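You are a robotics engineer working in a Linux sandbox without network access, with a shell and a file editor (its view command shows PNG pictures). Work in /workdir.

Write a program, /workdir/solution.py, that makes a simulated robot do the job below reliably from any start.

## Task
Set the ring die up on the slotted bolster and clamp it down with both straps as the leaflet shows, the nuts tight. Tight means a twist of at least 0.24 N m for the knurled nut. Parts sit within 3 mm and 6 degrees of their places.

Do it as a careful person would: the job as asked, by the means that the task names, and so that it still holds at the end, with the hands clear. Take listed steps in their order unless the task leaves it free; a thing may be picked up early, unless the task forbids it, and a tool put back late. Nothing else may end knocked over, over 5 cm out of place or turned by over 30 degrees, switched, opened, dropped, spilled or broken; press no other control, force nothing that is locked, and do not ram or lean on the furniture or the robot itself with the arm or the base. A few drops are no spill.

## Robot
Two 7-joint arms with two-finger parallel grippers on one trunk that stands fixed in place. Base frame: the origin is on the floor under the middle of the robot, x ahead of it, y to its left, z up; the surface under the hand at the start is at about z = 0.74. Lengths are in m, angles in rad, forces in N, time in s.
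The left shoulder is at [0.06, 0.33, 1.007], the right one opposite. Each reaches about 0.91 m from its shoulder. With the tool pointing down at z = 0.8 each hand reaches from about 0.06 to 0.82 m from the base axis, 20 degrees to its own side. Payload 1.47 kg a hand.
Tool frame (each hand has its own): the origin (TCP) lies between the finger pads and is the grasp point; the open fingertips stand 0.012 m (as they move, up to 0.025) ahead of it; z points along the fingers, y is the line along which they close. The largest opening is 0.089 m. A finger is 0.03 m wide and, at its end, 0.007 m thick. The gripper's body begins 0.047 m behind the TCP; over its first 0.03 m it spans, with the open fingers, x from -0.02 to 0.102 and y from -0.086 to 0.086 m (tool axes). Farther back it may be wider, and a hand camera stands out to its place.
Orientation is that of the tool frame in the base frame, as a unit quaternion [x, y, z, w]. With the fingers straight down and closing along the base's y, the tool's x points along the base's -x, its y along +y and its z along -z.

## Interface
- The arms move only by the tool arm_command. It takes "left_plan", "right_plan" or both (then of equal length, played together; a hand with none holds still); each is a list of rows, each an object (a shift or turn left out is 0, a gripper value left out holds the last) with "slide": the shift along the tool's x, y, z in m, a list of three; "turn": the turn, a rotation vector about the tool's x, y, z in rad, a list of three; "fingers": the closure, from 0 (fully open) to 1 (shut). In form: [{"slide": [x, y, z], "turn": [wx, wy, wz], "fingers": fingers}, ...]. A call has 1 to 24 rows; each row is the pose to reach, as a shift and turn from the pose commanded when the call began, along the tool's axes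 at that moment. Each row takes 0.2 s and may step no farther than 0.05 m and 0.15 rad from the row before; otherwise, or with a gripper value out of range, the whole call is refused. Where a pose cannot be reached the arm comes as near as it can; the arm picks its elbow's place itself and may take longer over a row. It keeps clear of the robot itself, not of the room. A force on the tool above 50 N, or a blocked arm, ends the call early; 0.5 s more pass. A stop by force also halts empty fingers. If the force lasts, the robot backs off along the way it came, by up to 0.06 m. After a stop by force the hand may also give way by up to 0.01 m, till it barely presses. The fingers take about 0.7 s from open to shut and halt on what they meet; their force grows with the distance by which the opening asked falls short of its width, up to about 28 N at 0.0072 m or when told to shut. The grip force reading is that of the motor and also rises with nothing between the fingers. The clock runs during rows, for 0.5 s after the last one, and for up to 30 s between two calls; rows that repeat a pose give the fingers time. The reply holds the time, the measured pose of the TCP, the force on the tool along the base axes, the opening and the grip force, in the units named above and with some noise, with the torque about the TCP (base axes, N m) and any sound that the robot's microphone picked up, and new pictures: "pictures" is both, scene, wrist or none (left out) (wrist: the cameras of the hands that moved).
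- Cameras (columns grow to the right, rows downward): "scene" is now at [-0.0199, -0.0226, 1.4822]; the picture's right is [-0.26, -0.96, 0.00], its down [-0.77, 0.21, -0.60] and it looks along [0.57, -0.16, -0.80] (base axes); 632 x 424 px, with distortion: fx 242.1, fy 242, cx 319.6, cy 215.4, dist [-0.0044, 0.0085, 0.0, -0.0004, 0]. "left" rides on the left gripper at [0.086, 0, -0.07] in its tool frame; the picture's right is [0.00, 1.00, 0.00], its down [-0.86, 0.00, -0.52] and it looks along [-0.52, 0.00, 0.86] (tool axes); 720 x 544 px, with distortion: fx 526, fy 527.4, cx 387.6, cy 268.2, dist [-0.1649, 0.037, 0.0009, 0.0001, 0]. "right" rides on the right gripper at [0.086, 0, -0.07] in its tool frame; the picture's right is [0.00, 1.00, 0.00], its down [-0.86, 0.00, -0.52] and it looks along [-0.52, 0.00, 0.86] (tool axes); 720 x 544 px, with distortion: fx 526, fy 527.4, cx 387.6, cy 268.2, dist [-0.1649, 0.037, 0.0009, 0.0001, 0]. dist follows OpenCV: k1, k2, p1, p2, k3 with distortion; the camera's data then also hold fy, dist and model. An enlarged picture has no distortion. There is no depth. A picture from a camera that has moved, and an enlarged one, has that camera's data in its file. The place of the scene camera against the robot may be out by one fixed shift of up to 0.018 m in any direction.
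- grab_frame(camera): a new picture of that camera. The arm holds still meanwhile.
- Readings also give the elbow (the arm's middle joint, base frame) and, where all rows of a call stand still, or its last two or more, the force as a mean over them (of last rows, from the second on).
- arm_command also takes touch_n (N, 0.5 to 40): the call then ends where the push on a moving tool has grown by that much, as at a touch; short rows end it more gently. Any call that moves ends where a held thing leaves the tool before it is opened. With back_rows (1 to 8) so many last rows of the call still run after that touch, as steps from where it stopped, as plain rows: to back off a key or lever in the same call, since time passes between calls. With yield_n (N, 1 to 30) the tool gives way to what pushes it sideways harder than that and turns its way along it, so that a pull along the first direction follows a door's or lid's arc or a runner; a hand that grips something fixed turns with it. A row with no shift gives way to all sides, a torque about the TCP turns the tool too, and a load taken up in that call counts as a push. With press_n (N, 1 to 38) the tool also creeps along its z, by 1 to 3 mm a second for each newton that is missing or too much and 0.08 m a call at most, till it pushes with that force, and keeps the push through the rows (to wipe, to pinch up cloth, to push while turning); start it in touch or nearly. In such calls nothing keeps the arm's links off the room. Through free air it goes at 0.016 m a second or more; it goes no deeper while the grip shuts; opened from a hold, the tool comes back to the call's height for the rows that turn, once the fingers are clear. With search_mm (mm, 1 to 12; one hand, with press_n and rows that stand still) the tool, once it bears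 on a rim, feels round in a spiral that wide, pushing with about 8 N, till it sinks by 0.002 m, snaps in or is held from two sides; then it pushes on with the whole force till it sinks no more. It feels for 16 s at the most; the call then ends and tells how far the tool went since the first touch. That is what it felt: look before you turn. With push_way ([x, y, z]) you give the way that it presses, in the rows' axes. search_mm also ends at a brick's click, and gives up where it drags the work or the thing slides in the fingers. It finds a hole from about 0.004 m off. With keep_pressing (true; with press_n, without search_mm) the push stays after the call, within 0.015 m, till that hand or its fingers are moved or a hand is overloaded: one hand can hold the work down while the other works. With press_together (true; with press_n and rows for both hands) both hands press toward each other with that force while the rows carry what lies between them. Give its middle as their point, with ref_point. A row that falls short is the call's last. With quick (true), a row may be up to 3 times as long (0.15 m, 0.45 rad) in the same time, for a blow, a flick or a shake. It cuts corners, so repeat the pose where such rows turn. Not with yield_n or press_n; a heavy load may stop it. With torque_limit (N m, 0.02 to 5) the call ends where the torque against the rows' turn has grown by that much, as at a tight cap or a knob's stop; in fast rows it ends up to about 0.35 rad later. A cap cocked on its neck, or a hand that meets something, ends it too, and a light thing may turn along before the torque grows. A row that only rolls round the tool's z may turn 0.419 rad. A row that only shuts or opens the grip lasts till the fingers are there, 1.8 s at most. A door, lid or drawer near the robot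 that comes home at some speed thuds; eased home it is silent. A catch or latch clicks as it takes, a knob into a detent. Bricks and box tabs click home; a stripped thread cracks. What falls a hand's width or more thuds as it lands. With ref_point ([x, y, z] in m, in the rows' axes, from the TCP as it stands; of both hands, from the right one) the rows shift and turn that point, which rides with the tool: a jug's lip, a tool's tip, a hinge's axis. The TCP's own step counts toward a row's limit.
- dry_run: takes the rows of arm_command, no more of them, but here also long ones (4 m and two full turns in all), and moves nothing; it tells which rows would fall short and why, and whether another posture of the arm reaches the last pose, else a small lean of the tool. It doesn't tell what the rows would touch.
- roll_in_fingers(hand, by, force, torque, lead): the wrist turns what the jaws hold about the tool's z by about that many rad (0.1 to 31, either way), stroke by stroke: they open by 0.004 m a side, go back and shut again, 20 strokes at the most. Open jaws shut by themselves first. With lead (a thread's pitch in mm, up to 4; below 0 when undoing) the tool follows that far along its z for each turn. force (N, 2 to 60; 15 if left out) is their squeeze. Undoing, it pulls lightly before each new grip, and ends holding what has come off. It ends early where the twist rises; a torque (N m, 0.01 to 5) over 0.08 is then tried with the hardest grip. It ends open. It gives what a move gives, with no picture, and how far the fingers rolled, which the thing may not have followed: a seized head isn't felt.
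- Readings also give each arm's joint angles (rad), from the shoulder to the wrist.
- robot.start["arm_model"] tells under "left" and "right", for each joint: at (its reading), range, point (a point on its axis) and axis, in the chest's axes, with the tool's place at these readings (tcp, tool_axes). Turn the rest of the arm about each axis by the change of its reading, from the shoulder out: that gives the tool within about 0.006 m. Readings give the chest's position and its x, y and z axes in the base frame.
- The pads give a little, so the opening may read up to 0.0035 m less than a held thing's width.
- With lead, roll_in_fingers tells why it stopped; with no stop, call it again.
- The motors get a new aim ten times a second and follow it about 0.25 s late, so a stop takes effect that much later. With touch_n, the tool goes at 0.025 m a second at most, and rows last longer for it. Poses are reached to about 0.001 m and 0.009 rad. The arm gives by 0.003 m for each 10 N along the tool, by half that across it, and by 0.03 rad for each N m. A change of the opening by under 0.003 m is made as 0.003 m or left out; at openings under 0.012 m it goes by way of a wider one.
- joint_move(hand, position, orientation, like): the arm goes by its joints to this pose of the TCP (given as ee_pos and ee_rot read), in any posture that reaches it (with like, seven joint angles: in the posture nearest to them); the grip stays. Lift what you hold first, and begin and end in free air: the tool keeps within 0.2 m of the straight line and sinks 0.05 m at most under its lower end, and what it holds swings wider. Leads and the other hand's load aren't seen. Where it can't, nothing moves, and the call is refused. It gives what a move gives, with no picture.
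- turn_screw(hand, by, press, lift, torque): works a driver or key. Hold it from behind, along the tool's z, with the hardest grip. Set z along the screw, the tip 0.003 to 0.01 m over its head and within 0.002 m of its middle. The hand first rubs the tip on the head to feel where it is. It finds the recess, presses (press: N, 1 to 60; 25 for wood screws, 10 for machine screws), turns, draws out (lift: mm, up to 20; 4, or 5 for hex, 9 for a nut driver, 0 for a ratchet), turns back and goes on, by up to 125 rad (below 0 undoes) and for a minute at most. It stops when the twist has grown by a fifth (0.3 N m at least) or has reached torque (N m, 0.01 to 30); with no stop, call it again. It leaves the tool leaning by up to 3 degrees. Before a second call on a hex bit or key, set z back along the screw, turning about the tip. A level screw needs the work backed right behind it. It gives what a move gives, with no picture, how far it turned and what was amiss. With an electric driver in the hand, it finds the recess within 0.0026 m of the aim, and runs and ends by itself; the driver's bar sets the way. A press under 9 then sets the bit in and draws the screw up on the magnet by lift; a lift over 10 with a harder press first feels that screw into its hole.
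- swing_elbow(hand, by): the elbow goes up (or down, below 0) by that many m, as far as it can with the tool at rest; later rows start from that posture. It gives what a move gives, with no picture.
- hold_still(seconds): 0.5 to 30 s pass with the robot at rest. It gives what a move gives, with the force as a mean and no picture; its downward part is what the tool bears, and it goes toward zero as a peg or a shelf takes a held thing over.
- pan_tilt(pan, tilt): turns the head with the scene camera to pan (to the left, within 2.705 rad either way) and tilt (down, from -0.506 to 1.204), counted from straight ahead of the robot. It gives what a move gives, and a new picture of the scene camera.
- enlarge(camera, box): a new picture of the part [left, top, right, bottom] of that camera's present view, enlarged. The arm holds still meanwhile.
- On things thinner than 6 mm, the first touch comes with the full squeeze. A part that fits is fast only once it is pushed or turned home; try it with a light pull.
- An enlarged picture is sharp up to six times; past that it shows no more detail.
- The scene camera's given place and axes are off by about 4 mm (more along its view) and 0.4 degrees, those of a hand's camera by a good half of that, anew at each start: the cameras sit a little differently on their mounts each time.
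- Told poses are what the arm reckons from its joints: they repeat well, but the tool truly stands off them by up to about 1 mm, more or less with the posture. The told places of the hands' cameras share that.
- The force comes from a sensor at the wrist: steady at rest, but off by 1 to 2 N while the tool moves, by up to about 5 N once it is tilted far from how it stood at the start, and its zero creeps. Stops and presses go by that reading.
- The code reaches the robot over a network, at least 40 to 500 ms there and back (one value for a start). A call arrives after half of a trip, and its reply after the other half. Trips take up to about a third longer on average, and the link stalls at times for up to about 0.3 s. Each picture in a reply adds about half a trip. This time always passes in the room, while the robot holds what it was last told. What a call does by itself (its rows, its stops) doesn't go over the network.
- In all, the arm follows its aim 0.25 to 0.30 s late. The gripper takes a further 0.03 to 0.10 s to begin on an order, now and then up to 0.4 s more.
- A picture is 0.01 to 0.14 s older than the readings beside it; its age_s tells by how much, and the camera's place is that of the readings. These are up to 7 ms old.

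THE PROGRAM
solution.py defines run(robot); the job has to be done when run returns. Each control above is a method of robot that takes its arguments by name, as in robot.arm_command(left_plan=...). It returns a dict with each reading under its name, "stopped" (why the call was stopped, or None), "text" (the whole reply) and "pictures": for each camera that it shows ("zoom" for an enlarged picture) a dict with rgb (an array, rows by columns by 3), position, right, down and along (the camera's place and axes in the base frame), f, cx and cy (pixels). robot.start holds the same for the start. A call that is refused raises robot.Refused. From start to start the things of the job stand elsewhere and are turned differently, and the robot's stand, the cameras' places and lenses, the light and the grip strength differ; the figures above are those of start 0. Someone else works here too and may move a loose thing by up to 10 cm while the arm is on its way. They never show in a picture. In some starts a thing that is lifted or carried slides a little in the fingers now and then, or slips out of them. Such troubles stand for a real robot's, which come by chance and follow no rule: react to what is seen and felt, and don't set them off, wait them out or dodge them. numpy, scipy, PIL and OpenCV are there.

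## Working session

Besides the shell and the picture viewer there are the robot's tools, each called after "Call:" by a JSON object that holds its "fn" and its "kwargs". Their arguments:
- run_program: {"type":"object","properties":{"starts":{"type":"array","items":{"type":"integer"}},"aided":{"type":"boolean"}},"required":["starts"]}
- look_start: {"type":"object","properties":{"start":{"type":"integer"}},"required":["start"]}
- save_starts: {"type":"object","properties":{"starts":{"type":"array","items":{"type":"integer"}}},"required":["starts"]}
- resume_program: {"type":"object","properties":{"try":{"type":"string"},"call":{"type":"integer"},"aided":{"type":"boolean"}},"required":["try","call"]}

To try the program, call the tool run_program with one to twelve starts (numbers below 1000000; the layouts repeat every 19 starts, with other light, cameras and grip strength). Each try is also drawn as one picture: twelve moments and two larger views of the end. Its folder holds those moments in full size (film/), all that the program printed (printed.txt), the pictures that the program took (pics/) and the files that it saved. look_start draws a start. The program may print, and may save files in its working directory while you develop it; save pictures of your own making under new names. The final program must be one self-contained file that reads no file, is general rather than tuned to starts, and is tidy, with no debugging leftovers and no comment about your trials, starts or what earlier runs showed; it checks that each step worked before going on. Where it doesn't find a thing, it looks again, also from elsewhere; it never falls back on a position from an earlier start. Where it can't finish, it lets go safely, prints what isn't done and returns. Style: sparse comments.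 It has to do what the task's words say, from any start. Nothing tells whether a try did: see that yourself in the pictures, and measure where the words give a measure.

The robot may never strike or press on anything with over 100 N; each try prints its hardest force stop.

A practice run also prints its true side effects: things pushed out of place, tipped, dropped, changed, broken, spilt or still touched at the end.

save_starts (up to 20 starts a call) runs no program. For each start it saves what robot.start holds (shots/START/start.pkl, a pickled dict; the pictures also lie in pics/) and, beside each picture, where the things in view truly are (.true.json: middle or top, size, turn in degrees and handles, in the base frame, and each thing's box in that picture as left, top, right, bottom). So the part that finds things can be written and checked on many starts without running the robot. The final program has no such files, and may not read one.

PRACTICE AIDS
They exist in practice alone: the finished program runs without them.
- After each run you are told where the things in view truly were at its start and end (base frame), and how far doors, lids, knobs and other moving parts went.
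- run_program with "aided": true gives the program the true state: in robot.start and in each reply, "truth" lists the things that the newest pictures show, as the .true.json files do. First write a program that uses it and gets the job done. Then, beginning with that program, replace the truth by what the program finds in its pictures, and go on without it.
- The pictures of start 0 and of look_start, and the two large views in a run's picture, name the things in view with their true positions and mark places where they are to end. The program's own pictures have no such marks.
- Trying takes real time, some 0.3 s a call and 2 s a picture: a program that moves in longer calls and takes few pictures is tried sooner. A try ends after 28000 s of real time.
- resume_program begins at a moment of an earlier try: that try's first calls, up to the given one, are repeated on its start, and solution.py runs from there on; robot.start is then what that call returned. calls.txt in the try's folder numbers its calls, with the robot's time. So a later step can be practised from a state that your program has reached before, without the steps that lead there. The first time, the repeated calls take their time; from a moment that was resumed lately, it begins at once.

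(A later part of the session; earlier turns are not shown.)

```bash
cd /workdir && cat src/a_geom.py src/b_cam.py
```

```text
"""Set the ring die up on the slotted bolster and clamp it with both straps."""
from collections import namedtuple
from functools import cached_property
from itertools import product

import cv2
import numpy as np
from numpy.lib.stride_tricks import sliding_window_view
from scipy.spatial.transform import Rotation

MM = 1e-3
PI = np.pi


# ---------------------------------------------------------------- frames

def wrap(turn, period=2 * PI):
    return (turn + period / 2) % period - period / 2


def frame(position=(0, 0, 0), turn=(0, 0, 0)):
    T = np.eye(4)
    T[:3, :3] = cv2.Rodrigues(np.asarray(turn, float))[0]
    T[:3, 3] = position
    return T


def level(position, yaw=0.0):
    return frame(position, (0, 0, yaw))


def inverse(T):
    out = np.eye(4)
    out[:3, :3] = T[:3, :3].T
    out[:3, 3] = -T[:3, :3].T @ T[:3, 3]
    return out


def apply(T, points):
    return np.asarray(points, float) @ T[:3, :3].T + T[:3, 3]


def turn_of(T):
    return Rotation.from_matrix(T[:3, :3]).as_rotvec()


def angle(T):
    return np.linalg.norm(turn_of(T))


def yaw_of(T):
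    return np.arctan2(T[1, 0], T[0, 0])


def shifted(T, by):
    return frame(by) @ T


def raised(T, by):
    return shifted(T, (0, 0, by))


def apart(A, B):
    return np.linalg.norm(A[:2, 3] - B[:2, 3])


def unit(v):
    return v / (np.linalg.norm(v, axis=-1, keepdims=True) + 1e-12)


# ---------------------------------------------------------------- shapes (given in mm, kept in m)

def oblong(length, width, corner=0.0, at=(0, 0)):
    a, b, c = length / 2, width / 2, corner
    half = [(a, c - b), (a, b - c), (a - c, b), (c - a, b)] if c else [(a, -b), (a, b)]
    return np.vstack([half, -np.array(half)]) + at


def circle(radius, at=(0, 0), stretch=0.0):
    turns = (np.arange(24) + 0.5) * PI / 12
    points = 1.006 * radius * np.c_[np.cos(turns), np.sin(turns)]
    points[:, 0] += stretch * np.sign(points[:, 0])
    return points + at


def sides(outline):
    ahead = np.roll(outline, -1, 0)
    along = unit(ahead - outline)
    return zip(outline, ahead, np.c_[along[:, 1], -along[:, 0]])


class Shape:
    """Convex blocks and the edges that a camera sees of them."""

    def __init__(self, spacing=2.5, rough=0.0):
        self.spacing, self.rough = spacing, rough * MM
        self.edges = np.zeros((0, 13))  # point, tangent, the normals of the two faces that meet, chamfer
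        self.blocks = []  # (corners, face normals, face offsets)
        self.barrels = []  # (radius, low, high) round the z axis

    def line(self, a, b, face, other, bevel=0.0):
        a, b = np.asarray(a, float), np.asarray(b, float)
        count = max(1, round(np.linalg.norm(b - a) / self.spacing))
        points = a + np.outer((np.arange(count) + 0.5) / count, b - a)
        rest = np.r_[unit(b - a), face, other, bevel * MM]
        self.edges = np.vstack([self.edges, np.c_[points * MM, np.tile(rest, (count, 1))]])

    def rim(self, outline, z, bevel=0.0, facing=1, wall=0):
        """A level outline; its wall looks outward (1), inward (-1) or does not count."""
        for a, b, n in sides(outline):
            self.line((*a, z), (*b, z), (0, 0, facing), (*(wall * n), 0), bevel)
        return self

    def bore(self, outline, height, bevel):
        return self.rim(outline, height, bevel, 1, -1).rim(outline, 0, bevel, -1, -1)

    def block(self, outline, low, high):
        normals = np.array([(*n, 0) for _, _, n in sides(outline)] + [(0, 0, 1), (0, 0, -1)])
        corners = np.array([(*p, z) for p in outline for z in (low, high)]) * MM
        self.blocks.append((corners, normals, (corners @ normals.T).max(0)))
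        return self

    def box(self, outline, height, bevel):
        """A prism whose upright edges count too."""
        faces = list(sides(outline))
        for (corner, _, n), (_, _, m) in zip(faces, np.roll(faces, 1, 0)):
            self.line((*corner, 1), (*corner, height - 1), (*n, 0), (*m, 0), bevel * (len(faces) == 4))
        return self.prism(outline, 0, height, bevel)

    def prism(self, outline, low, high, bevel, foot=None):
        self.rim(outline, high, bevel, 1, 1).rim(outline, low, bevel if foot is None else foot, -1, 1)
        return self.block(outline, low, high)

    def barrel(self, radius, low, high, bevel, foot=None):
        self.barrels.append((radius * MM, low * MM, (high - bevel) * MM))
        return self.prism(circle(radius), low, high, bevel, foot)

    @cached_property
    def corners(self):
        return np.vstack([corners for corners, _, _ in self.blocks])

    @cached_property
    def cloud(self):
        """Points all over the surface."""
        found = [self.corners, self.edges[:, :3]]
        for corners, normals, offsets in self.blocks:
            steps = [np.linspace(a, b, int((b - a) / (1.6 * self.spacing * MM)) + 2)
                     for a, b in zip(corners.min(0), corners.max(0))]
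            grid = np.stack(np.meshgrid(*steps), -1).reshape(-1, 3)
            found.append(grid[abs((grid @ normals.T - offsets).max(1) + MM) < 1.01 * MM])
        return np.vstack(found)

    def bottom(self, pose):
        return apply(pose, self.corners)[:, 2].min()

    def seen_from(self, eye):
        """Points and tangents of the edges that show from a place in the shape's own frame."""
        e = self.edges
        view = unit(eye - e[:, :3])
        first, second = (view * e[:, 6:9]).sum(1), (view * e[:, 9:12]).sum(1)
        # A chamfer shows by its middle where both faces show, else by its side on the outline.
        side = np.where(np.minimum(first, second) > 0.1, 0.5, (first + second > 0) == (first > second))[:, None]
        points = e[:, :3] - e[:, 12:] * (side * e[:, 6:9] + (1 - side) * e[:, 9:12])
        found = [np.c_[points, e[:, 3:6]][np.maximum(first, second) > 0.15]]
        distance = np.hypot(eye[0], eye[1])
        for radius, low, high in self.barrels:
            z = np.arange(low + MM, high - 0.5 * MM, self.spacing * MM)
            if distance > max(1.5 * radius, 0.15 * abs(eye[2])):
                for sign in (1, -1):
                    turn = np.arctan2(eye[1], eye[0]) + sign * np.arccos(radius / distance)
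                    rows = np.tile([radius * np.cos(turn), radius * np.sin(turn), 0, 0, 0, 1], (len(z), 1))
                    rows[:, 2] = z
                    found.append(rows)
        found = np.vstack(found)
        found = found[~self.hides(eye, found[:, :3], -1.3 * MM)]
        return found[:, :3], found[:, 3:]

    def hides(self, eye, points, margin):
        hidden = np.zeros(len(points), bool)
        for _, normals, offsets in self.blocks:
            room = offsets + margin - normals @ eye
            rate = (points - eye) @ normals.T + 1e-12
            enter = np.where(rate < 0, room / rate, 0).max(1)
            leave = np.where(rate > 0, room / rate, 1).min(1)
            hidden |= np.maximum(enter, 0) < np.minimum(leave, 1)
        return hidden


TOP = 28  # the bolster's top over the bench
LINE = 9  # the set-up's middle line behind the bolster's middle
SLOT, POCKET, FLOOR, MOUTH = 72, 106, 8, -44
DOWELS = ((20, 19), (-20, -19))


def bolster_shape():
    shape = Shape(3.0).block(oblong(252, 110), 0, TOP)
    outline = [(126, 55), (-126, 55), (-126, -55)]
    for x in (-SLOT, SLOT):
        wall = [(11.4, -55), (11.4, -29), (5.4, -23), (5.4, 14.4)]
        outline += [(x - u, v) for u, v in wall] + [(x + u, v) for u, v in wall[::-1]]
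    shape.rim(np.array(outline + [(126, -55)], float), TOP)
    for x in (-POCKET, POCKET):
        shape.rim(oblong(25.6, 37.6, at=(x, LINE)), TOP)
    for x, y in DOWELS:
        shape.block(circle(3, (x, y + LINE)), TOP, TOP + 12)
        shape.rim(circle(2.2, (x, y + LINE))[::2], TOP + 12)
    return shape


def holder_shape():
    shape = Shape().prism(oblong(84, 56, 1.5), 0, 18, 0.4).bore(circle(15.4), 18, 0.35)
    for at in DOWELS:
        shape.bore(circle(3.5, at)[::2], 18, 0.3)
    return shape


SHAPES = {
    'bolster': bolster_shape(),
    'bolt': Shape(2.0).box(oblong(22, 22, 2), 9, 0.8).barrel(5, 9, 72, 1.1, 0),
    'holder': holder_shape(),
    'die': Shape().barrel(15, 0, 28, 1.2, 0.6).bore(circle(5.6), 28, 0.7),
    'heel': Shape(2.0).box(oblong(24, 36), 21, 0.8),
    'strap': Shape().prism(oblong(84, 30, 5), 0, 12, 0.7).bore(circle(5.5, stretch=1.5), 12, 0.7),
    'washer': Shape().barrel(13, 0, 8, 0.5).bore(circle(5.4), 8, 0.4),
    'nut': Shape(rough=0.5).barrel(16.5, 0, 18, 0.2).bore(circle(5.2), 18, 0.25),
}
HEIGHT = {kind: shape.corners[:, 2].max() for kind, shape in SHAPES.items()}
SYMMETRY = {'bolster': 2 * PI, 'bolt': PI / 2, 'holder': PI, 'heel': PI, 'strap': PI, 'die': 0, 'washer': 0, 'nut': 0}


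# ---------------------------------------------------------------- pictures

def tip_depth(gap):
    """How far the fingertips stand ahead of the TCP: the fingers swing on links."""
    return np.sqrt(0.055 ** 2 - (gap / 2 - 0.009) ** 2) - 0.030


def finger_shape(gap):
    shape, tip, inner = Shape(), tip_depth(gap) / MM, gap / MM / 2
    for sign in (1, -1):
        shape.block(oblong(32, 8, at=(0, sign * (inner + 4))), tip - 9, tip)
        shape.block(oblong(32, 14, at=(0, sign * (inner + 7))), tip - 50, tip - 8)
        shape.block(oblong(20, 45, at=(0, sign * (inner + 24))), tip - 80, tip - 42)
    return shape


class View:
    """A hand camera's picture, with the place from which it was taken."""

    def __init__(self, picture, tool, gap, mount=np.eye(4)):
        self.told = frame(picture['position'])
        axes = np.array([picture['right'], picture['down'], picture['along']], float).T
        self.told[:3, :3] = Rotation.from_matrix(axes).as_matrix()
        self.pose = self.told @ mount
        self.focal = np.array([picture['f'], picture.get('fy', picture['f'])])
        self.centre = np.array([picture['cx'], picture['cy']])
        self.dist = np.asarray(picture.get('dist', np.zeros(5)), float)
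        self.tool = tool
        self.fingers = finger_shape(gap), tool
        rgb = cv2.GaussianBlur(np.asarray(picture['rgb'], np.float32), (0, 0), 0.7)
        self.size = np.array(rgb.shape[1::-1])
        self.image = np.log(rgb + 12)

    @property
    def eye(self):
        return self.pose[:3, 3]

    def project(self, points, pose=None):
        q = apply(inverse(self.pose if pose is None else pose), points)
        depth = np.maximum(q[..., 2], 1e-3)
        x, y = q[..., 0] / depth, q[..., 1] / depth
        r2 = np.minimum(x * x + y * y, 2.0)
        k1, k2, p1, p2, k3 = self.dist
        gain = 1 + r2 * (k1 + r2 * (k2 + r2 * k3))
        u = x * gain + 2 * p1 * x * y + p2 * (r2 + 2 * x * x)
        v = y * gain + 2 * p2 * x * y + p1 * (r2 + 2 * y * y)
        return np.stack([u, v], -1) * self.focal + self.centre

    def spot(self, pixel, z):
        """The point at height z that lies behind a pixel."""
        ray = cv2.undistortPoints(((pixel - self.centre) / self.focal).reshape(1, 1, 2), np.eye(3), self.dist)
        ray = self.pose[:3, :3] @ np.append(ray, 1)
        return self.eye + ray * (z - self.eye[2]) / ray[2]

    def inside(self, pixels, border=3):
        return ((pixels > border) & (pixels < self.size - 1 - border)).all(-1)

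    def overlooks(self, points):
        """Whether it sees the points steeply enough to tell where they lie."""
        return unit(self.eye - points)[..., 2] > 0.45

    def sample(self, pixels, image=None):
        pixels = pixels.astype(np.float32)
        return cv2.remap(self.image if image is None else image, pixels[..., 0], pixels[..., 1],
                         cv2.INTER_LINEAR, borderMode=cv2.BORDER_REPLICATE)

    def shows(self, points, covers=()):
        clear = self.inside(self.project(points))
        for shape, pose in (self.fingers, *covers):
            back = inverse(pose)
            clear &= ~shape.hides(apply(back, self.eye), apply(back, points), 0.7 * MM)
        return clear

    def cover_mask(self, covers, grow=3):
        mask = np.zeros(self.size[::-1], np.uint8)
        for shape, pose in covers:
            for corners, _, _ in shape.blocks:
                steps = np.linspace(0, 1, 4)[:, None, None]
                points = np.vstack([corners + steps * (np.roll(corners, k, 0) - corners) for k in (1, 2)])
                points = apply(pose, points.reshape(-1, 3))
                points = points[apply(inverse(self.pose), points)[:, 2] > 0.01]
                if len(points):
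                    hull = cv2.convexHull(np.clip(self.project(points), -3000, 3000).astype(np.int32))
                    cv2.fillConvexPoly(mask, hull, 1)
        return cv2.dilate(mask, np.ones((2 * grow + 1,) * 2, np.uint8)) > 0

    def directions(self, zoom):
        """The picture's edges at that zoom as complex numbers, with their angles doubled."""
        small = cv2.resize(self.image, None, fx=zoom, fy=zoom, interpolation=cv2.INTER_AREA)
        small = cv2.GaussianBlur(small, (0, 0), 0.6)
        slope = (cv2.Sobel(small, cv2.CV_32F, 1, 0) + 1j * cv2.Sobel(small, cv2.CV_32F, 0, 1)) / 8
        field = (slope ** 2).sum(2)
        field /= abs(field) + 0.035 ** 2
        hidden = cv2.resize(self.cover_mask([self.fingers]).astype(np.uint8), field.shape[::-1]) > 0
        return np.where(hidden, 0, field).astype(np.complex64)

    def scale(self, point):
        """Pixels for each metre at that point."""
        return self.focal[0] / max(apply(inverse(self.pose), point)[2], 0.02)

    def trace(self, shape, pose, reach, covers=()):
        """For each edge point in sight: the nearest step in the picture, across the edge."""
        points, tangents = shape.seen_from(apply(inverse(pose), self.eye))
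        keep = self.shows(apply(pose, points), covers)
        total = max(len(points), 1)
        points, tangents = points[keep], tangents[keep]
        if not len(points):
            return Trace(points, np.zeros((0, 2)), np.zeros((0, 2)), np.zeros(0), np.zeros(0), 0.0)
        pixels = self.project(apply(pose, points))
        along = unit(self.project(apply(pose, points + 1e-4 * tangents)) - pixels)
        across = np.c_[-along[:, 1], along[:, 0]]
        steps = np.arange(-np.ceil(reach) - 1.5, np.ceil(reach) + 1.6, 0.5)
        strips = [self.sample((pixels + t * along)[:, None] + steps[:, None] * across[:, None]) for t in (-1, 0, 1)]
        profile = sum(strips) / 3
        slope = np.linalg.norm(profile[:, 4:] - profile[:, :-4], axis=2)
        slope_along = np.linalg.norm(strips[2] - strips[0], axis=2)[:, 2:-2]
        steps = steps[2:-2]
        peak = np.zeros(slope.shape, bool)
        peak[:, 1:-1] = (slope[:, 1:-1] >= slope[:, :-2]) & (slope[:, 1:-1] > slope[:, 2:])
        merit = np.clip(slope - slope_along, 0, None)
        merit = peak * merit ** 2 / (merit ** 2 + 0.1 ** 2)
        best = (merit * slope ** 0.3 * np.exp(-0.5 * (steps / reach) ** 2)).argmax(1).clip(1, len(steps) - 2)
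        rows = np.arange(len(best))
        a, b, c = (slope[rows, best + k] for k in (-1, 0, 1))
        offset = steps[best] + np.clip(0.25 * (a - c) / (a - 2 * b + c - 1e-9), -0.5, 0.5)
        return Trace(points, pixels + offset[:, None] * across, across, offset, merit[rows, best], len(points) / total)


class Trace:
    def __init__(self, points, pixels, across, offset, weight, share):
        self.points, self.pixels, self.across = points, pixels, across
        self.offset, self.weight, self.share = offset, weight, share

    def miss(self, view, pose, camera=None):
        return ((view.project(apply(pose, self.points), camera) - self.pixels) * self.across).sum(1)

    def support(self, slack):
        if not len(self.weight):
            return 0.0
        return np.mean(np.minimum(1.5 * self.weight, 1) * np.exp(-0.5 * (self.offset / slack) ** 2))


def robust_step(miss, x, weight, spread, slack):
    """One reweighted Gauss-Newton step; spread is how far each unknown may stray from zero."""
    now = miss(x)
    free = np.flatnonzero(spread)
    J = np.array([(miss(x + 1e-5 * np.eye(len(x))[k]) - now) / 1e-5 for k in free]).T
    w = weight / (1 + (now / slack) ** 2) ** 2
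    prior = 1 / spread[free] ** 2
    x = x.copy()
    x[free] -= np.linalg.solve((J.T * w) @ J + np.diag(prior), (J.T * w) @ now + prior * x[free])
    return x


def agreement(views, shape, pose, covers=(), play=0.5 * MM):
    """The part of a shape's edges in sight that the pictures show, and how many whole sights of it they add up to."""
    found = share = 1e-9
    for view in views:
        slack = max((play + shape.rough / 2) * view.scale(pose[:3, 3]), 0.9)
        trace = view.trace(shape, pose, 2 * slack, covers)
        found, share = found + trace.share * trace.support(slack), share + trace.share
    return found / (share + 1e-3), share


def fit(views, shape, pose, spread, reach=3 * MM, covers=(), axes=np.eye(4)):
    """Shift and turn a shape (along the given axes) till its edges lie on the pictures'; gives the agreement too."""
    pivot = axes.copy()
    pivot[:3, 3] = apply(pose, shape.corners.mean(0))
    local = inverse(pivot) @ pose
    scale = np.mean([view.scale(pivot[:3, 3]) for view in views])
    x, spread = np.zeros(6), np.asarray(spread, float)

    def moved(v):
        return pivot @ frame(v[:3], v[3:]) @ local

    def miss(v):
        return np.concatenate([trace.miss(view, moved(v)) for trace, view in zip(traces, views)])

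    for pixels in np.geomspace(max(reach * scale, 2.5), max((0.6 * MM + shape.rough) * scale, 1.5), 4):
        traces = [view.trace(shape, moved(x), pixels, covers) for view in views]
        weight = np.concatenate([trace.weight for trace in traces])
        if len(weight) < 8:
            return pose, 0.0, 0.0
        for _ in range(2):
            x = robust_step(miss, x, weight, spread, 0.7 * pixels)
    return moved(x), *agreement(views, shape, moved(x), covers)


def calibrate(views, pose, shift, rise):
    """The camera's true seat on the hand and the bolster's pose, from views of it from several sides."""
    spread = np.r_[[1.5 * MM] * 3, [0.003] * 3, shift, shift, rise, 0.002, 0.002, 5 * shift, [0.4 * MM] * 3 * len(views)]
    x = np.zeros(len(spread))

    def unpack(v):
        mount = frame(v[:3], v[3:6])
        cameras = [shifted(view.told @ mount, by) for view, by in zip(views, v[12:].reshape(-1, 3))]
        return mount, pose @ frame(v[6:9], v[9:12]), cameras

    def miss(v):
        _, bolster, cameras = unpack(v)
        return np.concatenate([t.miss(view, bolster, c) for t, view, c in zip(traces, views, cameras)])

    for reach in (10, 7, 4, 2.5, 1.5):
        mount, bolster, cameras = unpack(x)
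        for view, camera in zip(views, cameras):
            view.pose = camera
        traces = [view.trace(SHAPES['bolster'], bolster, reach) for view in views]
        for _ in range(2):
            x = robust_step(miss, x, np.concatenate([t.weight for t in traces]), spread, 0.7 * reach)
    mount, bolster, _ = unpack(x)
    for view in views:
        view.pose = view.told @ mount
    return mount, level(bolster[:3, 3], yaw_of(bolster)), np.mean([t.support(1.0) for t in traces])
```

```bash
cd /workdir && cat src/c_bench.py src/d_arm.py
```

```text
# ---------------------------------------------------------------- what stands on the bench

COUNT = {'bolster': 1, 'bolt': 2, 'holder': 1, 'die': 1, 'heel': 2, 'strap': 2, 'washer': 2, 'nut': 2}
WARM = ('holder', 'heel', 'nut')
LEAFLET_WIDTH, LEAFLET_LENGTH, LEAFLET_LEAN = 420, 327, 0.63
CELL = 3 * MM
GRID = np.stack(np.meshgrid(np.arange(0.12, 1.05, CELL), np.arange(-0.75, 0.55, CELL), indexing='ij'), -1)
TILE = 40
ON_BENCH = (0.05, 0.05, 1.5 * MM, 0, 0, 0.5)
ANY_WAY = (0.02, 0.02, 0.02, 0.3, 0.3, 0.3)


def resting(kind, turn):
    """A thing turned so, with its middle over the origin and its lowest corner level with it."""
    pose = frame(turn=turn)
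    corners = apply(pose, SHAPES[kind].corners)
    return shifted(pose, -np.append(corners.mean(0)[:2], corners[:, 2].min()))


def attitudes(kind, tilts):
    axes = [(0, 1, 0), (1, 0, 0)] if SYMMETRY[kind] == PI else [(0, 1, 0)]
    return [np.eye(4)] + [resting(kind, tilt * np.array(axis)) for tilt, axis in product(tilts, axes)]


# how far things are tilted when they lie fallen on the bench, and when they lean on something
FALLEN = {'bolt': [PI / 2 + 0.095], 'die': [PI / 2], 'nut': [PI / 2], 'heel': [PI / 2]}
LEANING = {kind: [0.4, 0.8, 1.2, PI / 2] + [2, 2.5, 3] * (kind == 'bolt') for kind in COUNT}


class Thing:
    def __init__(self, kind, pose, views=(), score=0.0):
        self.kind, self.shape, self.pose = kind, SHAPES[kind], pose
        self.views, self.score = list(views), score  # the pictures that gave the pose, and how well
        self.seated = False

    @property
    def body(self):
        return self.shape, self.pose

    @property
    def middle(self):
        return apply(self.pose, (0, 0, HEIGHT[self.kind] / 2))

    @property
    def loose(self):
        return not self.seated and self.kind != 'bolster'

    @property
    def upright(self):
        return self.pose[2, 2] > 0.99


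class Colours:
    """A view's pixels sorted into the blue bench top, grey steel, and warm brass and paint."""

    def __init__(self, view, blue):
        image = cv2.GaussianBlur(view.image, (0, 0), 1.0)
        chroma = image[..., 2] - image[..., 0]
        fingers = view.cover_mask([view.fingers], 6)
        if blue is None:
            blue = np.percentile(chroma[~fingers], 80)
        like = abs(chroma - blue) < 0.12
        self.blue = np.median(chroma[like]) if like.mean() > 0.1 else blue
        self.warmth = self.blue - chroma
        self.green = image[..., 1] - (image[..., 0] + image[..., 2]) / 2
        self.light = image.mean(2)
        self.bare = (self.warmth < 0.17) & ~fingers
        self.warm = (self.warmth > 0.62) & ~fingers
        self.grey = ~self.bare & ~self.warm & ~fingers

    def like(self, kind):
        return self.warm if kind in WARM else self.grey

    def suit(self, kind, mask):
        if not mask.any():
            return False
        if kind not in WARM:
            return self.grey[mask].mean() > 0.4 and self.warm[mask].mean() < 0.4
        warm = mask & self.warm
        glare = self.light[mask] > 5.35
        return (self.warm[mask] | glare).mean() > 0.55 and warm.sum() > 0.05 * mask.sum() and \
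            (np.median(self.green[warm]) < 0.11) == (kind == 'heel')


def candidates(view, kind, rest, z, wanted, most):
    """The poses near the wanted pixels at which the outline of a thing, resting so on level z, best lies on edges."""
    shape = SHAPES[kind]
    corners = apply(rest, shape.corners)
    middle = corners.mean(0)
    size = max(np.linalg.norm(np.ptp(corners[:, :2], axis=0)), 0.055)
    zoom = min(1.0, 65 / size / view.scale(view.spot(view.centre, z)))
    pad = 4 * TILE
    windows = sliding_window_view(np.pad(view.directions(zoom), pad), (TILE, TILE))[..., ::2, ::2]
    period = SYMMETRY[kind] if rest[2, 2] > 0.99 else 2 * PI
    yaws = np.arange(0, max(period, 0.01) - 0.001, PI / 30)
    step, matches, best = TILE / zoom, [], []
    for u, v in product(np.arange(0, view.size[0], step), np.arange(0, view.size[1], step)):
        centre = np.array([u, v]) + step / 2
        (left, top), (right, bottom) = np.clip([centre - 0.75 * step, centre + 0.75 * step], 0, None).astype(int)
        if wanted[top:bottom, left:right].mean() < 0.03:
            continue
        place = view.spot(centre, z + middle[2])
        found = []
        for yaw in yaws:
            pose = level(place, yaw) @ shifted(rest, -middle)
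            points, tangents = shape.seen_from(apply(inverse(pose), view.eye))
            keep = slice(None, None, len(points) // 90 + 1)
            pixels, ahead = view.project(apply(pose, [points[keep], points[keep] + MM * tangents[keep]]))
            across = -(unit(ahead - pixels) @ (1, 1j)) ** 2
            at = np.clip(np.round((pixels + 0.5) * zoom - 0.5).astype(int) + pad - TILE // 2,
                         0, np.array(windows.shape[1::-1]) - 1)
            score = (across.conj().astype(np.complex64)[:, None, None] * windows[at[:, 1], at[:, 0]]).real.mean(0)
            found.append((score.max(), np.unravel_index(score.argmax(), score.shape), pose))
        score, (row, column), pose = max(found, key=lambda match: match[0])
        if score > 0.27:
            moved = view.spot(centre + (2 * np.array([column, row]) - TILE // 2) / zoom, place[2])
            matches.append((score, shifted(pose, moved - place)))
    for _, pose in sorted(matches, key=lambda match: -match[0]):
        if all(apart(pose, other) > 0.008 for other in best):
            best.append(pose)
    return best[:most]


class Bench:
    def __init__(self):
        self.z = 0.74
        self.things = []
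        self.boards = []  # the leaflet, as a shape and its pose
        self.blue = None
        self.doubtful = []  # matches too weak to be trusted while there is more to look at
        self.lost = []  # where things were last known that are not there any more
        self.awkward = []  # hand poses in which a grasp has failed
        self.ground = np.zeros(GRID.shape[:2], np.int8)  # 1 bare, -1 taken, 0 not seen

    def all(self, kind):
        return [thing for thing in self.things if thing.kind == kind]

    @property
    def bolster(self):
        return self.all('bolster')[0]

    def missing(self):
        return [kind for kind, count in COUNT.items() if len(self.all(kind)) < count]

    def bodies(self, *without):
        return [thing.body for thing in self.things if thing not in without] + self.boards

    def cloud(self, *without):
        return np.vstack([np.zeros((0, 3))] + [apply(pose, shape.cloud) for shape, pose in self.bodies(*without)])

    def cells(self, height=0.0):
        return np.dstack([GRID, np.full(self.ground.shape, self.z + height)])

    def index(self, points):
        index = np.round((points[:, :2] - GRID[0, 0]) / CELL).astype(int)
        return tuple(np.clip(index, 0, np.array(self.ground.shape) - 1).T)

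    def ground_at(self, points):
        return self.ground[self.index(points)]

    def room(self, without):
        """For each cell, how far the bench top is bare round it."""
        free = (self.ground > 0).astype(np.uint8)
        free[self.index(self.cloud(without))] = 0
        return cv2.distanceTransform(free, cv2.DIST_L2, 5) * CELL

    def clutter(self):
        """Whatever else is not bare bench top, taken to be as high as a small carton."""
        return self.cells(0.02)[cv2.erode((self.ground < 0).astype(np.uint8), np.ones((2, 2))) > 0]

    def astray(self, thing):
        """Whether a loose thing has fallen over or lies on something."""
        return thing.loose and not (thing.upright and thing.pose[2, 3] < self.z + 4 * MM)

    def settled(self, kind, pose, within=4 * MM):
        """The pose with the upper of two like ends on top, and brought down to the bench where it is that near."""
        if pose[2, 2] < -0.2 and kind not in ('bolt', 'holder'):
            pose = pose @ frame((0, 0, HEIGHT[kind]), (PI, 0, 0))
        over = SHAPES[kind].bottom(pose) - self.z
        if over > within:
            return pose
        return level((*pose[:2, 3], self.z), yaw_of(pose)) if pose[2, 2] > 0.99 else raised(pose, -over)

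    def judge(self, view, colours, kind, pose, hidden):
        """Fit a thing to the picture and score it by its edges, colour and surroundings."""
        shifts, reach = ((-0.01, 0, 0.01), 6 * MM) if kind == 'bolster' else ((0,), 3 * MM)
        fits = [fit([view], SHAPES[kind], pose @ frame((x, 0, 0)), ON_BENCH, reach, self.bodies()) for x in shifts]
        seen, support, share = max(fits, key=lambda result: result[1])
        thing = Thing(kind, seen, [view])
        if support < 0.33 or share < 0.6 or not view.overlooks(thing.middle):
            return thing
        scale = view.scale(thing.middle)
        inner, near, far = (view.cover_mask([thing.body], round(grow * scale)) for grow in (0, 3 * MM, 7 * MM))
        around = far & ~near & ~hidden
        if around.any() and colours.suit(kind, inner & ~hidden):
            thing.score = support * np.sqrt(share) * min(1, colours.bare[around].mean() / 0.9) ** 2
        thing.pose = sighted(view, seen, kind, pose[2, 3])
        return thing

    def detect(self, view, colours, kinds, fallen=False):
        hidden = view.cover_mask([view.fingers] + self.bodies(), 4)
        free = ~hidden & (cv2.dilate(colours.bare.astype(np.uint8), np.ones((31, 31))) > 0)
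        return [self.judge(view, colours, kind, pose, hidden)
                for kind in kinds for rest in attitudes(kind, FALLEN.get(kind, []) * fallen)
                for pose in candidates(view, kind, rest, self.z, colours.like(kind) & free, 8)]

    def adopt(self, found, least=0.5):
        for thing in sorted(found, key=lambda thing: -thing.score):
            if 0.35 < thing.score <= least:
                self.doubtful.append(thing)
            elif thing.score > least and thing.kind in self.missing():
                core = thing.shape.blocks[0][0].mean(0)
                cloud = apply(thing.pose, np.vstack([thing.shape.cloud, core]))
                if all(depth(other.body, cloud) < 3 * MM for other in self.things):
                    self.things.append(thing)
                    log('found', thing.kind, thing.middle * 1e3, thing.pose[:3, 2] * 10, thing.score) if self.lost else 0  #dev

    def track_down(self, kind, views):
        """Search the last picture for a thing in any attitude and at any height; the others must bear it out."""
        *others, view = views
        shape, colours, covers = SHAPES[kind], Colours(view, self.blue), self.bodies()
        small = [thing.body for thing in self.things if thing.kind != 'bolster']
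        hidden = view.cover_mask([view.fingers] + small + self.boards, 2)
        best = Thing(kind, None, score=0.5)
        for rest in attitudes(kind, LEANING[kind]):
            for pose in candidates(view, kind, rest, self.z + 0.025, colours.like(kind) & ~hidden, 4):
                pose = fit([view], shape, pose, ANY_WAY, 2 * MM)[0]
                foot = self.z + pose[2, 3] - shape.bottom(pose)
                seeing = [other for other in others if other.shows(apply(pose, shape.corners)).mean() > 0.5][-3:]
                poses = [sighted(view, pose, kind, foot + rise) for rise in np.arange(0, 75, 3) * MM]
                pose = max(poses, key=lambda pose: np.prod(agreement(seeing, shape, pose, covers, 1.2 * MM)))
                pose, support, share = fit(seeing + [view], shape, pose, ANY_WAY, 3 * MM, covers)
                inner = view.cover_mask([(shape, pose)], 0) & ~hidden
                if support > best.score and share > 1.2 and colours.suit(kind, inner):
                    best = Thing(kind, self.settled(kind, pose), seeing + [view], support)
        if best.views:
            self.things.append(best)
            log('tracked', kind, best.middle * 1e3, best.pose[:3, 2] * 10, best.score)  #dev

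    def forget(self, thing):
        log('lost', thing.kind, thing.pose[:3, 3] * 1e3)  #dev
        self.things.remove(thing)
        self.lost.append(thing)
        self.doubtful = []

    def take_in(self, views):
        """Make out the bench from scratch, from pictures that overlap."""
        self.blue = np.median([Colours(view, None).blue for view in views])
        colours = [Colours(view, self.blue) for view in views]
        self.things = []
        for kinds in (['bolster'], [kind for kind in COUNT if kind != 'bolster']):
            self.adopt([thing for pair in zip(views, colours) for thing in self.detect(*pair, kinds)])
        for pair in zip(views, colours):
            self.chart(*pair)
        if self.all('bolster'):
            self.find_leaflet()
            for pair in zip(views, colours):
                self.chart(*pair)

    def review(self, view, held=None, wanted=None):
        """Bring what is known up to date with a new picture."""
        colours = Colours(view, self.blue)
        for thing in [thing for thing in self.things if thing.loose and thing is not held]:
            covers = self.bodies(thing)
            corners = apply(thing.pose, thing.shape.corners)
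            if thing is not wanted and (view.shows(corners, covers) & view.overlooks(corners)).mean() < 0.7:
                continue
            if self.astray(thing) and thing.views:
                views = thing.views[-2:] + [view]
                seen = fit(views, thing.shape, thing.pose, ANY_WAY, 4 * MM, covers)[0]
                seen, support = self.settled(thing.kind, seen), agreement([view], thing.shape, seen, covers)[0]
            else:
                views = [view]
                seen, support, _ = fit(views, thing.shape, thing.pose, ON_BENCH, 4 * MM, covers)
                seen = sighted(view, seen, thing.kind, thing.pose[2, 3])
            inner = view.cover_mask([thing.body], 0) & ~view.cover_mask([view.fingers] + covers)
            gone = inner.any() and colours.bare[inner].mean() > 0.4
            closer = all(view.scale(thing.middle) > other.scale(thing.middle) for other in thing.views)
            log('see', thing.kind, (seen - thing.pose)[:3, 3] * 1e3, seen[:3, 2] * 10 if self.astray(thing) else '', support) if thing is wanted else 0  #dev
            if support < 0.42 and (gone or thing is wanted):
                self.forget(thing)
            elif support > 0.42 and (thing is wanted or closer):
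                thing.pose, thing.views = seen, views
        self.adopt(self.detect(view, colours, [kind for kind in self.missing() if kind != 'bolster'], True))
        self.chart(view, colours)

    def chart(self, view, colours):
        pixels = view.project(self.cells())
        seen = view.inside(pixels) & view.overlooks(self.cells()) & ((self.cells() - view.eye) @ view.pose[:3, 2] > 0.05)
        grow = round(2.5 * MM * view.scale(view.spot(view.centre, self.z)))
        hidden = view.cover_mask([view.fingers] + self.bodies(), grow + 2)
        u, v = np.round(pixels[seen]).astype(int).T
        self.ground[seen] = np.where(colours.bare[v, u], 1, np.where(hidden[v, u], self.ground[seen].clip(0), -1))
        for thing in self.things:
            if thing.shape.bottom(thing.pose) < self.z + 3 * MM:
                corners = apply(thing.pose, thing.shape.corners)
                hull = cv2.convexHull(np.round((corners[:, 1::-1] - GRID[0, 0, ::-1]) / CELL).astype(np.int32))
                cv2.fillConvexPoly(self.ground, hull, 1)

    def find_leaflet(self):
        """It leans back from a long straight foot, at which the bare top ends."""
        backed = np.all([np.roll(self.ground, -k, 0) < (k > 3) for k in range(1, 16)], 0)
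        foot = GRID[(self.ground > 0) & backed & (abs(GRID[..., 1] - self.bolster.pose[1, 3]) < 0.42)]
        best = np.zeros((0, 3)), None
        for point, yaw in product(foot[::6], -PI / 2 + np.arange(-0.4, 0.4, 0.015)):
            line = level((*point, self.z), yaw)
            local = apply(inverse(line), np.c_[foot, np.full(len(foot), self.z)])
            local = local[(abs(local[:, 1]) < CELL) & (abs(local[:, 0]) < LEAFLET_WIDTH * MM)]
            if len(local) > len(best[0]):
                best = local, line
        local, line = best
        if len(local) * CELL > 0.1:
            along = np.median(local[:, 0]) + np.arange(-100, 101) * 4 * MM
            bare = self.ground_at(apply(line, np.c_[along, np.full(201, 0.012), np.zeros(201)])) > 0
            low = along[:100][bare[:100]].max(initial=along[0])
            high = along[100:][bare[100:]].min(initial=along[-1])
            low, high = max(low, high - LEAFLET_WIDTH * MM) if bare[100:].any() else low, \
                min(high, low + LEAFLET_WIDTH * MM) if bare[:100].any() else high
            low, high = min(low, local[:, 0].min()), max(high, local[:, 0].max())
            board = Shape(8.0).block(oblong((high - low) / MM + 20, 2), 0, LEAFLET_LENGTH)
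            self.boards = [(board, line @ frame(((low + high) / 2, 0, 0), (-LEAFLET_LEAN, 0, 0)))]


def sighted(view, pose, kind, z):
    """The pose slid along the line of sight to the height z."""
    ray = apply(pose, (0, 0, 0.7 * HEIGHT[kind] if kind != 'bolt' else 0.02)) - view.eye
    return shifted(pose, ray * (z - pose[2, 3]) / ray[2])


def depth(body, points):
    """How deep the points reach into a body."""
    shape, pose = body
    points = apply(inverse(pose), points)
    return max((offsets - points @ normals.T).min(1).max() for _, normals, offsets in shape.blocks)


# ---------------------------------------------------------------- arms

OPEN, HIGH = 0.089, 1.07
SHOULDERS = {'left': np.array([0.06, 0.33, 1.007]), 'right': np.array([0.06, -0.33, 1.007])}


class Trouble(Exception):
    """A step that did not work."""


def hand_pose(position, heading, lean=0.0):
    """Fingers down with the camera toward heading; a lean swings the fingertips to the camera's side."""
    return level(position, heading) @ frame(turn=(PI, 0, 0)) @ frame(turn=(0, lean, 0))


def lean_of(pose):
    return turn_of(inverse(hand_pose((0, 0, 0), yaw_of(pose))) @ pose)


def hand_boxes(gap, load=None):
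    """The hand as boxes that reach up from an end: middle x, y, half sizes x, y and the end's z (tool axes)."""
    inner, tip = gap / MM / 2, tip_depth(gap) / MM
    knuckle = 51 + 0.84 * inner
    boxes = [(0, 0, 37, 52, -47), (60, 0, 43, 20, -60), (-40, 0, 16, 20, -80), (0, 0, 50, 50, -100)]
    for outer, half, end in ((inner + 7, 15.5, tip), (inner + 13.5, 15.5, tip - 9),
                             ((inner + 13.5 + knuckle) / 2, 10, tip - 40), (knuckle, 10, tip - 50)):
        boxes += [(0, sign * (outer + inner) / 2, half, (outer - inner) / 2, end) for sign in (1, -1)]
    boxes = np.array(boxes) * MM
    if load is not None:
        low, high = load.min(0), load.max(0)
        boxes = np.vstack([boxes, [*(low + high)[:2] / 2, *(high - low)[:2] / 2, high[2]]])
    return boxes


def distances(pose, boxes, cloud):
    """For each point and box: how far the point lies beside the box, and how far beyond its end."""
    near = cloud[np.linalg.norm(cloud[:, :2] - pose[:2, 3], axis=1) < 0.15]
    q = apply(inverse(pose), near)[:, None]
    beside = np.maximum(abs(q[..., 0] - boxes[:, 0]) - boxes[:, 2], abs(q[..., 1] - boxes[:, 1]) - boxes[:, 3])
    return beside, q[..., 2] - boxes[:, 4]


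def clearance(pose, boxes, cloud):
    return np.maximum(*distances(pose, boxes, cloud)).min(initial=1.0)


def lowest(pose, boxes):
    ends = apply(pose, boxes[:, [0, 1, 4]])[:, 2]
    return (ends - boxes[:, 2:4] @ abs(pose[2, :2])).min()


def lift_needed(pose, boxes, cloud, floor, margin):
    lift = max(floor + margin - lowest(pose, boxes), 0.0)
    while (short := margin - clearance(raised(pose, lift), boxes, cloud)) > 0:
        lift += max(short, 2 * MM)
    return lift


class Arm:
    def __init__(self, robot, hand):
        self.robot, self.hand = robot, hand
        self.side = 1 if hand == 'right' else -1
        self.shoulder = SHOULDERS[hand]
        self.mount, self.gauged = np.eye(4), False  # how the camera sits off its told place
        self.thing = self.hold = None  # what the fingers hold, and its pose in the tool frame
        self.width = 0.0
        self.note(robot.start)
        self.aim = self.tool  # the pose last commanded, from which rows count

    def note(self, reply):
        self.reply = reply
        self.tool = frame(self.reading('ee_pos'), Rotation.from_quat(self.reading('ee_rot')).as_rotvec())
        self.gap = self.reading('finger_gap')
        return not reply['stopped']

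    def call(self, control, **arguments):
        try:
            return self.note(getattr(self.robot, control)(**arguments))
        except self.robot.Refused as refusal:
            raise Trouble(f'the {self.hand} arm refused a move: {refusal}') from refusal

    def reading(self, name):
        return self.reply[f'{self.hand}_{name}']

    def boxes(self, gap=None):
        load = None if self.thing is None else apply(self.hold, self.thing.shape.corners)
        return hand_boxes(max(self.gap, gap or 0), load)

    def bearing(self, position):
        return np.arctan2(position[1] - self.shoulder[1], position[0] - self.shoulder[0])

    def wrist(self, pose):
        return wrap(self.bearing(pose[:3, 3]) - yaw_of(pose))

    def spare(self, pose):
        """How much farther the arm could stretch."""
        along = pose[:3, 2]
        wrist = pose[:3, 3] - 0.247 * along - self.shoulder
        wrist -= 0.076 * unit(np.cross(np.cross(along, wrist), along))
        return 0.638 - np.linalg.norm(wrist)

    def reaches(self, pose):
        lean = lean_of(pose)[1]
        return self.spare(pose) > 0 and abs(self.wrist(pose)) < (1.0 if lean > 0.65 else 2.3 if lean < -0.45 else 2.6)

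    def works_at(self, pose):
        return self.reaches(pose) and self.reaches(raised(pose, 0.07))

    def within(self, pose):
        """The pose, drawn toward the shoulder as far as need be."""
        while self.spare(pose) < 0:
            pose = shifted(pose, 2 * MM * unit((self.shoulder - pose[:3, 3]) * (1, 1, 0)))
        return pose

    def route(self, start, goal, step=0.045):
        """Poses along the straight line, turning the way round that the wrist allows."""
        states = np.array([np.r_[T[:3, 3], self.wrist(T), lean_of(T)] for T in (start, start, goal, goal)])
        if abs(states[0, 3] - states[3, 3]) > 0.15:  # turned while it leans far, the wrist may flip over
            states[1:3, 5] = states[1:3, 5].clip(None, 0.4)
        return [pose for a, b in zip(states, states[1:]) if (a != b).any() for pose in self.leg(a, b, step)]

    def leg(self, start, goal, step):
        count = max(1, np.ceil(np.linalg.norm((goal - start)[:3]) / step))
        while True:
            states = np.linspace(start, goal, int(count) + 1)
            poses = [hand_pose(s[:3], self.bearing(s) - s[3]) @ frame(turn=s[4:]) for s in states]
            if max(angle(inverse(a) @ b) for a, b in zip(poses, poses[1:])) < 3 * step:
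                return poses[1:]
            count = np.ceil(1.2 * count)

    def play(self, poses, gap=None, **options):
        """Run through the poses; False where the move was stopped."""
        for k in range(0, len(poses), 22):
            steps = [inverse(self.aim) @ pose for pose in poses[k:k + 22]]
            rows, last = [], np.zeros(3)
            for step in steps:
                turn = turn_of(step)
                last = turn - 2 * PI * unit(turn) * (np.linalg.norm(turn - last) > PI)
                rows.append({'slide': step[:3, 3].tolist(), 'turn': last.tolist()})
            if gap is not None:
                rows[0]['fingers'] = float(np.clip(1 - gap / OPEN, 0, 1))
            arrived = self.call('arm_command', **{self.hand + '_plan': rows}, **options)
            self.aim = self.aim @ frame(rows[-1]['slide'], rows[-1]['turn'])
            if not arrived or np.linalg.norm((self.tool - self.aim)[:3, 3]) > 0.012:
                self.aim = self.tool
                return False
        return True

    def go(self, *goals, gap=None):
        """Through free air from one goal to the next."""
        poses = [self.aim]
        for goal in goals:
            poses += self.route(poses[-1], goal) + [goal]
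        if not self.play(poses[1:], gap):
            raise Trouble(f'the {self.hand} arm {self.reply["stopped"] or "fell short"}')
        error = inverse(self.aim) @ self.tool
        shift, turn = error[:3, 3], turn_of(error)
        share = 1 if np.linalg.norm(shift) > 1.6 * MM or np.linalg.norm(turn) > 0.012 else 0.3
        self.aim = self.aim @ frame(share * shift, share * turn)

    def feel(self, goal, force, speed, first=()):
        """Move (by way of the first poses) toward the goal till the push has grown by force; True at a touch."""
        start = [self.aim, *first][-1]
        way, turn = goal[:3, 3] - start[:3, 3], turn_of(inverse(start) @ goal)
        count = int(max(np.linalg.norm(way) / (0.2 * speed), np.linalg.norm(turn) / 0.05)) + 1
        poses = [shifted(start, way * t) @ frame(turn=turn * t) for t in np.arange(1, count + 1) / count]
        return not self.play([*first, *poses], touch_n=force)

    def roll(self, start, by, step, gap, **options):
        """Set the fingers, then roll round the tool's z from that pose."""
        turns = np.linspace(0, by, int(abs(by) / step) + 2)
        return self.play([start @ level((0, 0, 0), turn) for turn in [*turns, by]], gap, **options)

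    def grip(self, gap):
        self.play([self.aim], gap)

    def pinches(self):
        return self.reading('finger_force') > 5 and self.gap > 3 * MM

    def holds(self):
        return self.thing is not None and self.pinches() and self.gap > self.width - 6 * MM

    def stopped_by(self, cause):
        return cause in (self.reply['stopped'] or '')

    def jump(self, pose):
        like = [self.side * self.bearing(pose[:3, 3]), 0, 0, 1.7, 0, 1.4, self.side * self.wrist(pose)]
        arrived = self.call('joint_move', hand=self.hand, position=pose[:3, 3].tolist(), like=[float(a) for a in like],
                            orientation=Rotation.from_matrix(pose[:3, :3]).as_quat().tolist())
        self.aim = pose if arrived else self.tool

    def unwind(self):
        """Where the wrist has flipped over, and so is near its stop, take the usual posture again high up."""
        if self.reading('joint angles')[5] < 0 and np.linalg.norm(lean_of(self.tool)) < 0.45:
            high = self.within(hand_pose((*self.tool[:2, 3], HIGH), yaw_of(self.tool)))
            wrist = self.wrist(high)
            self.play(self.route(self.aim, high @ frame(turn=(0.4 * np.sin(wrist), 0.4 * np.cos(wrist), 0))))
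            self.jump(high)

    def look(self):
        self.play([self.aim], pictures='wrist')
        return View(self.reply['pictures'][self.hand], self.tool, self.gap, self.mount)
```

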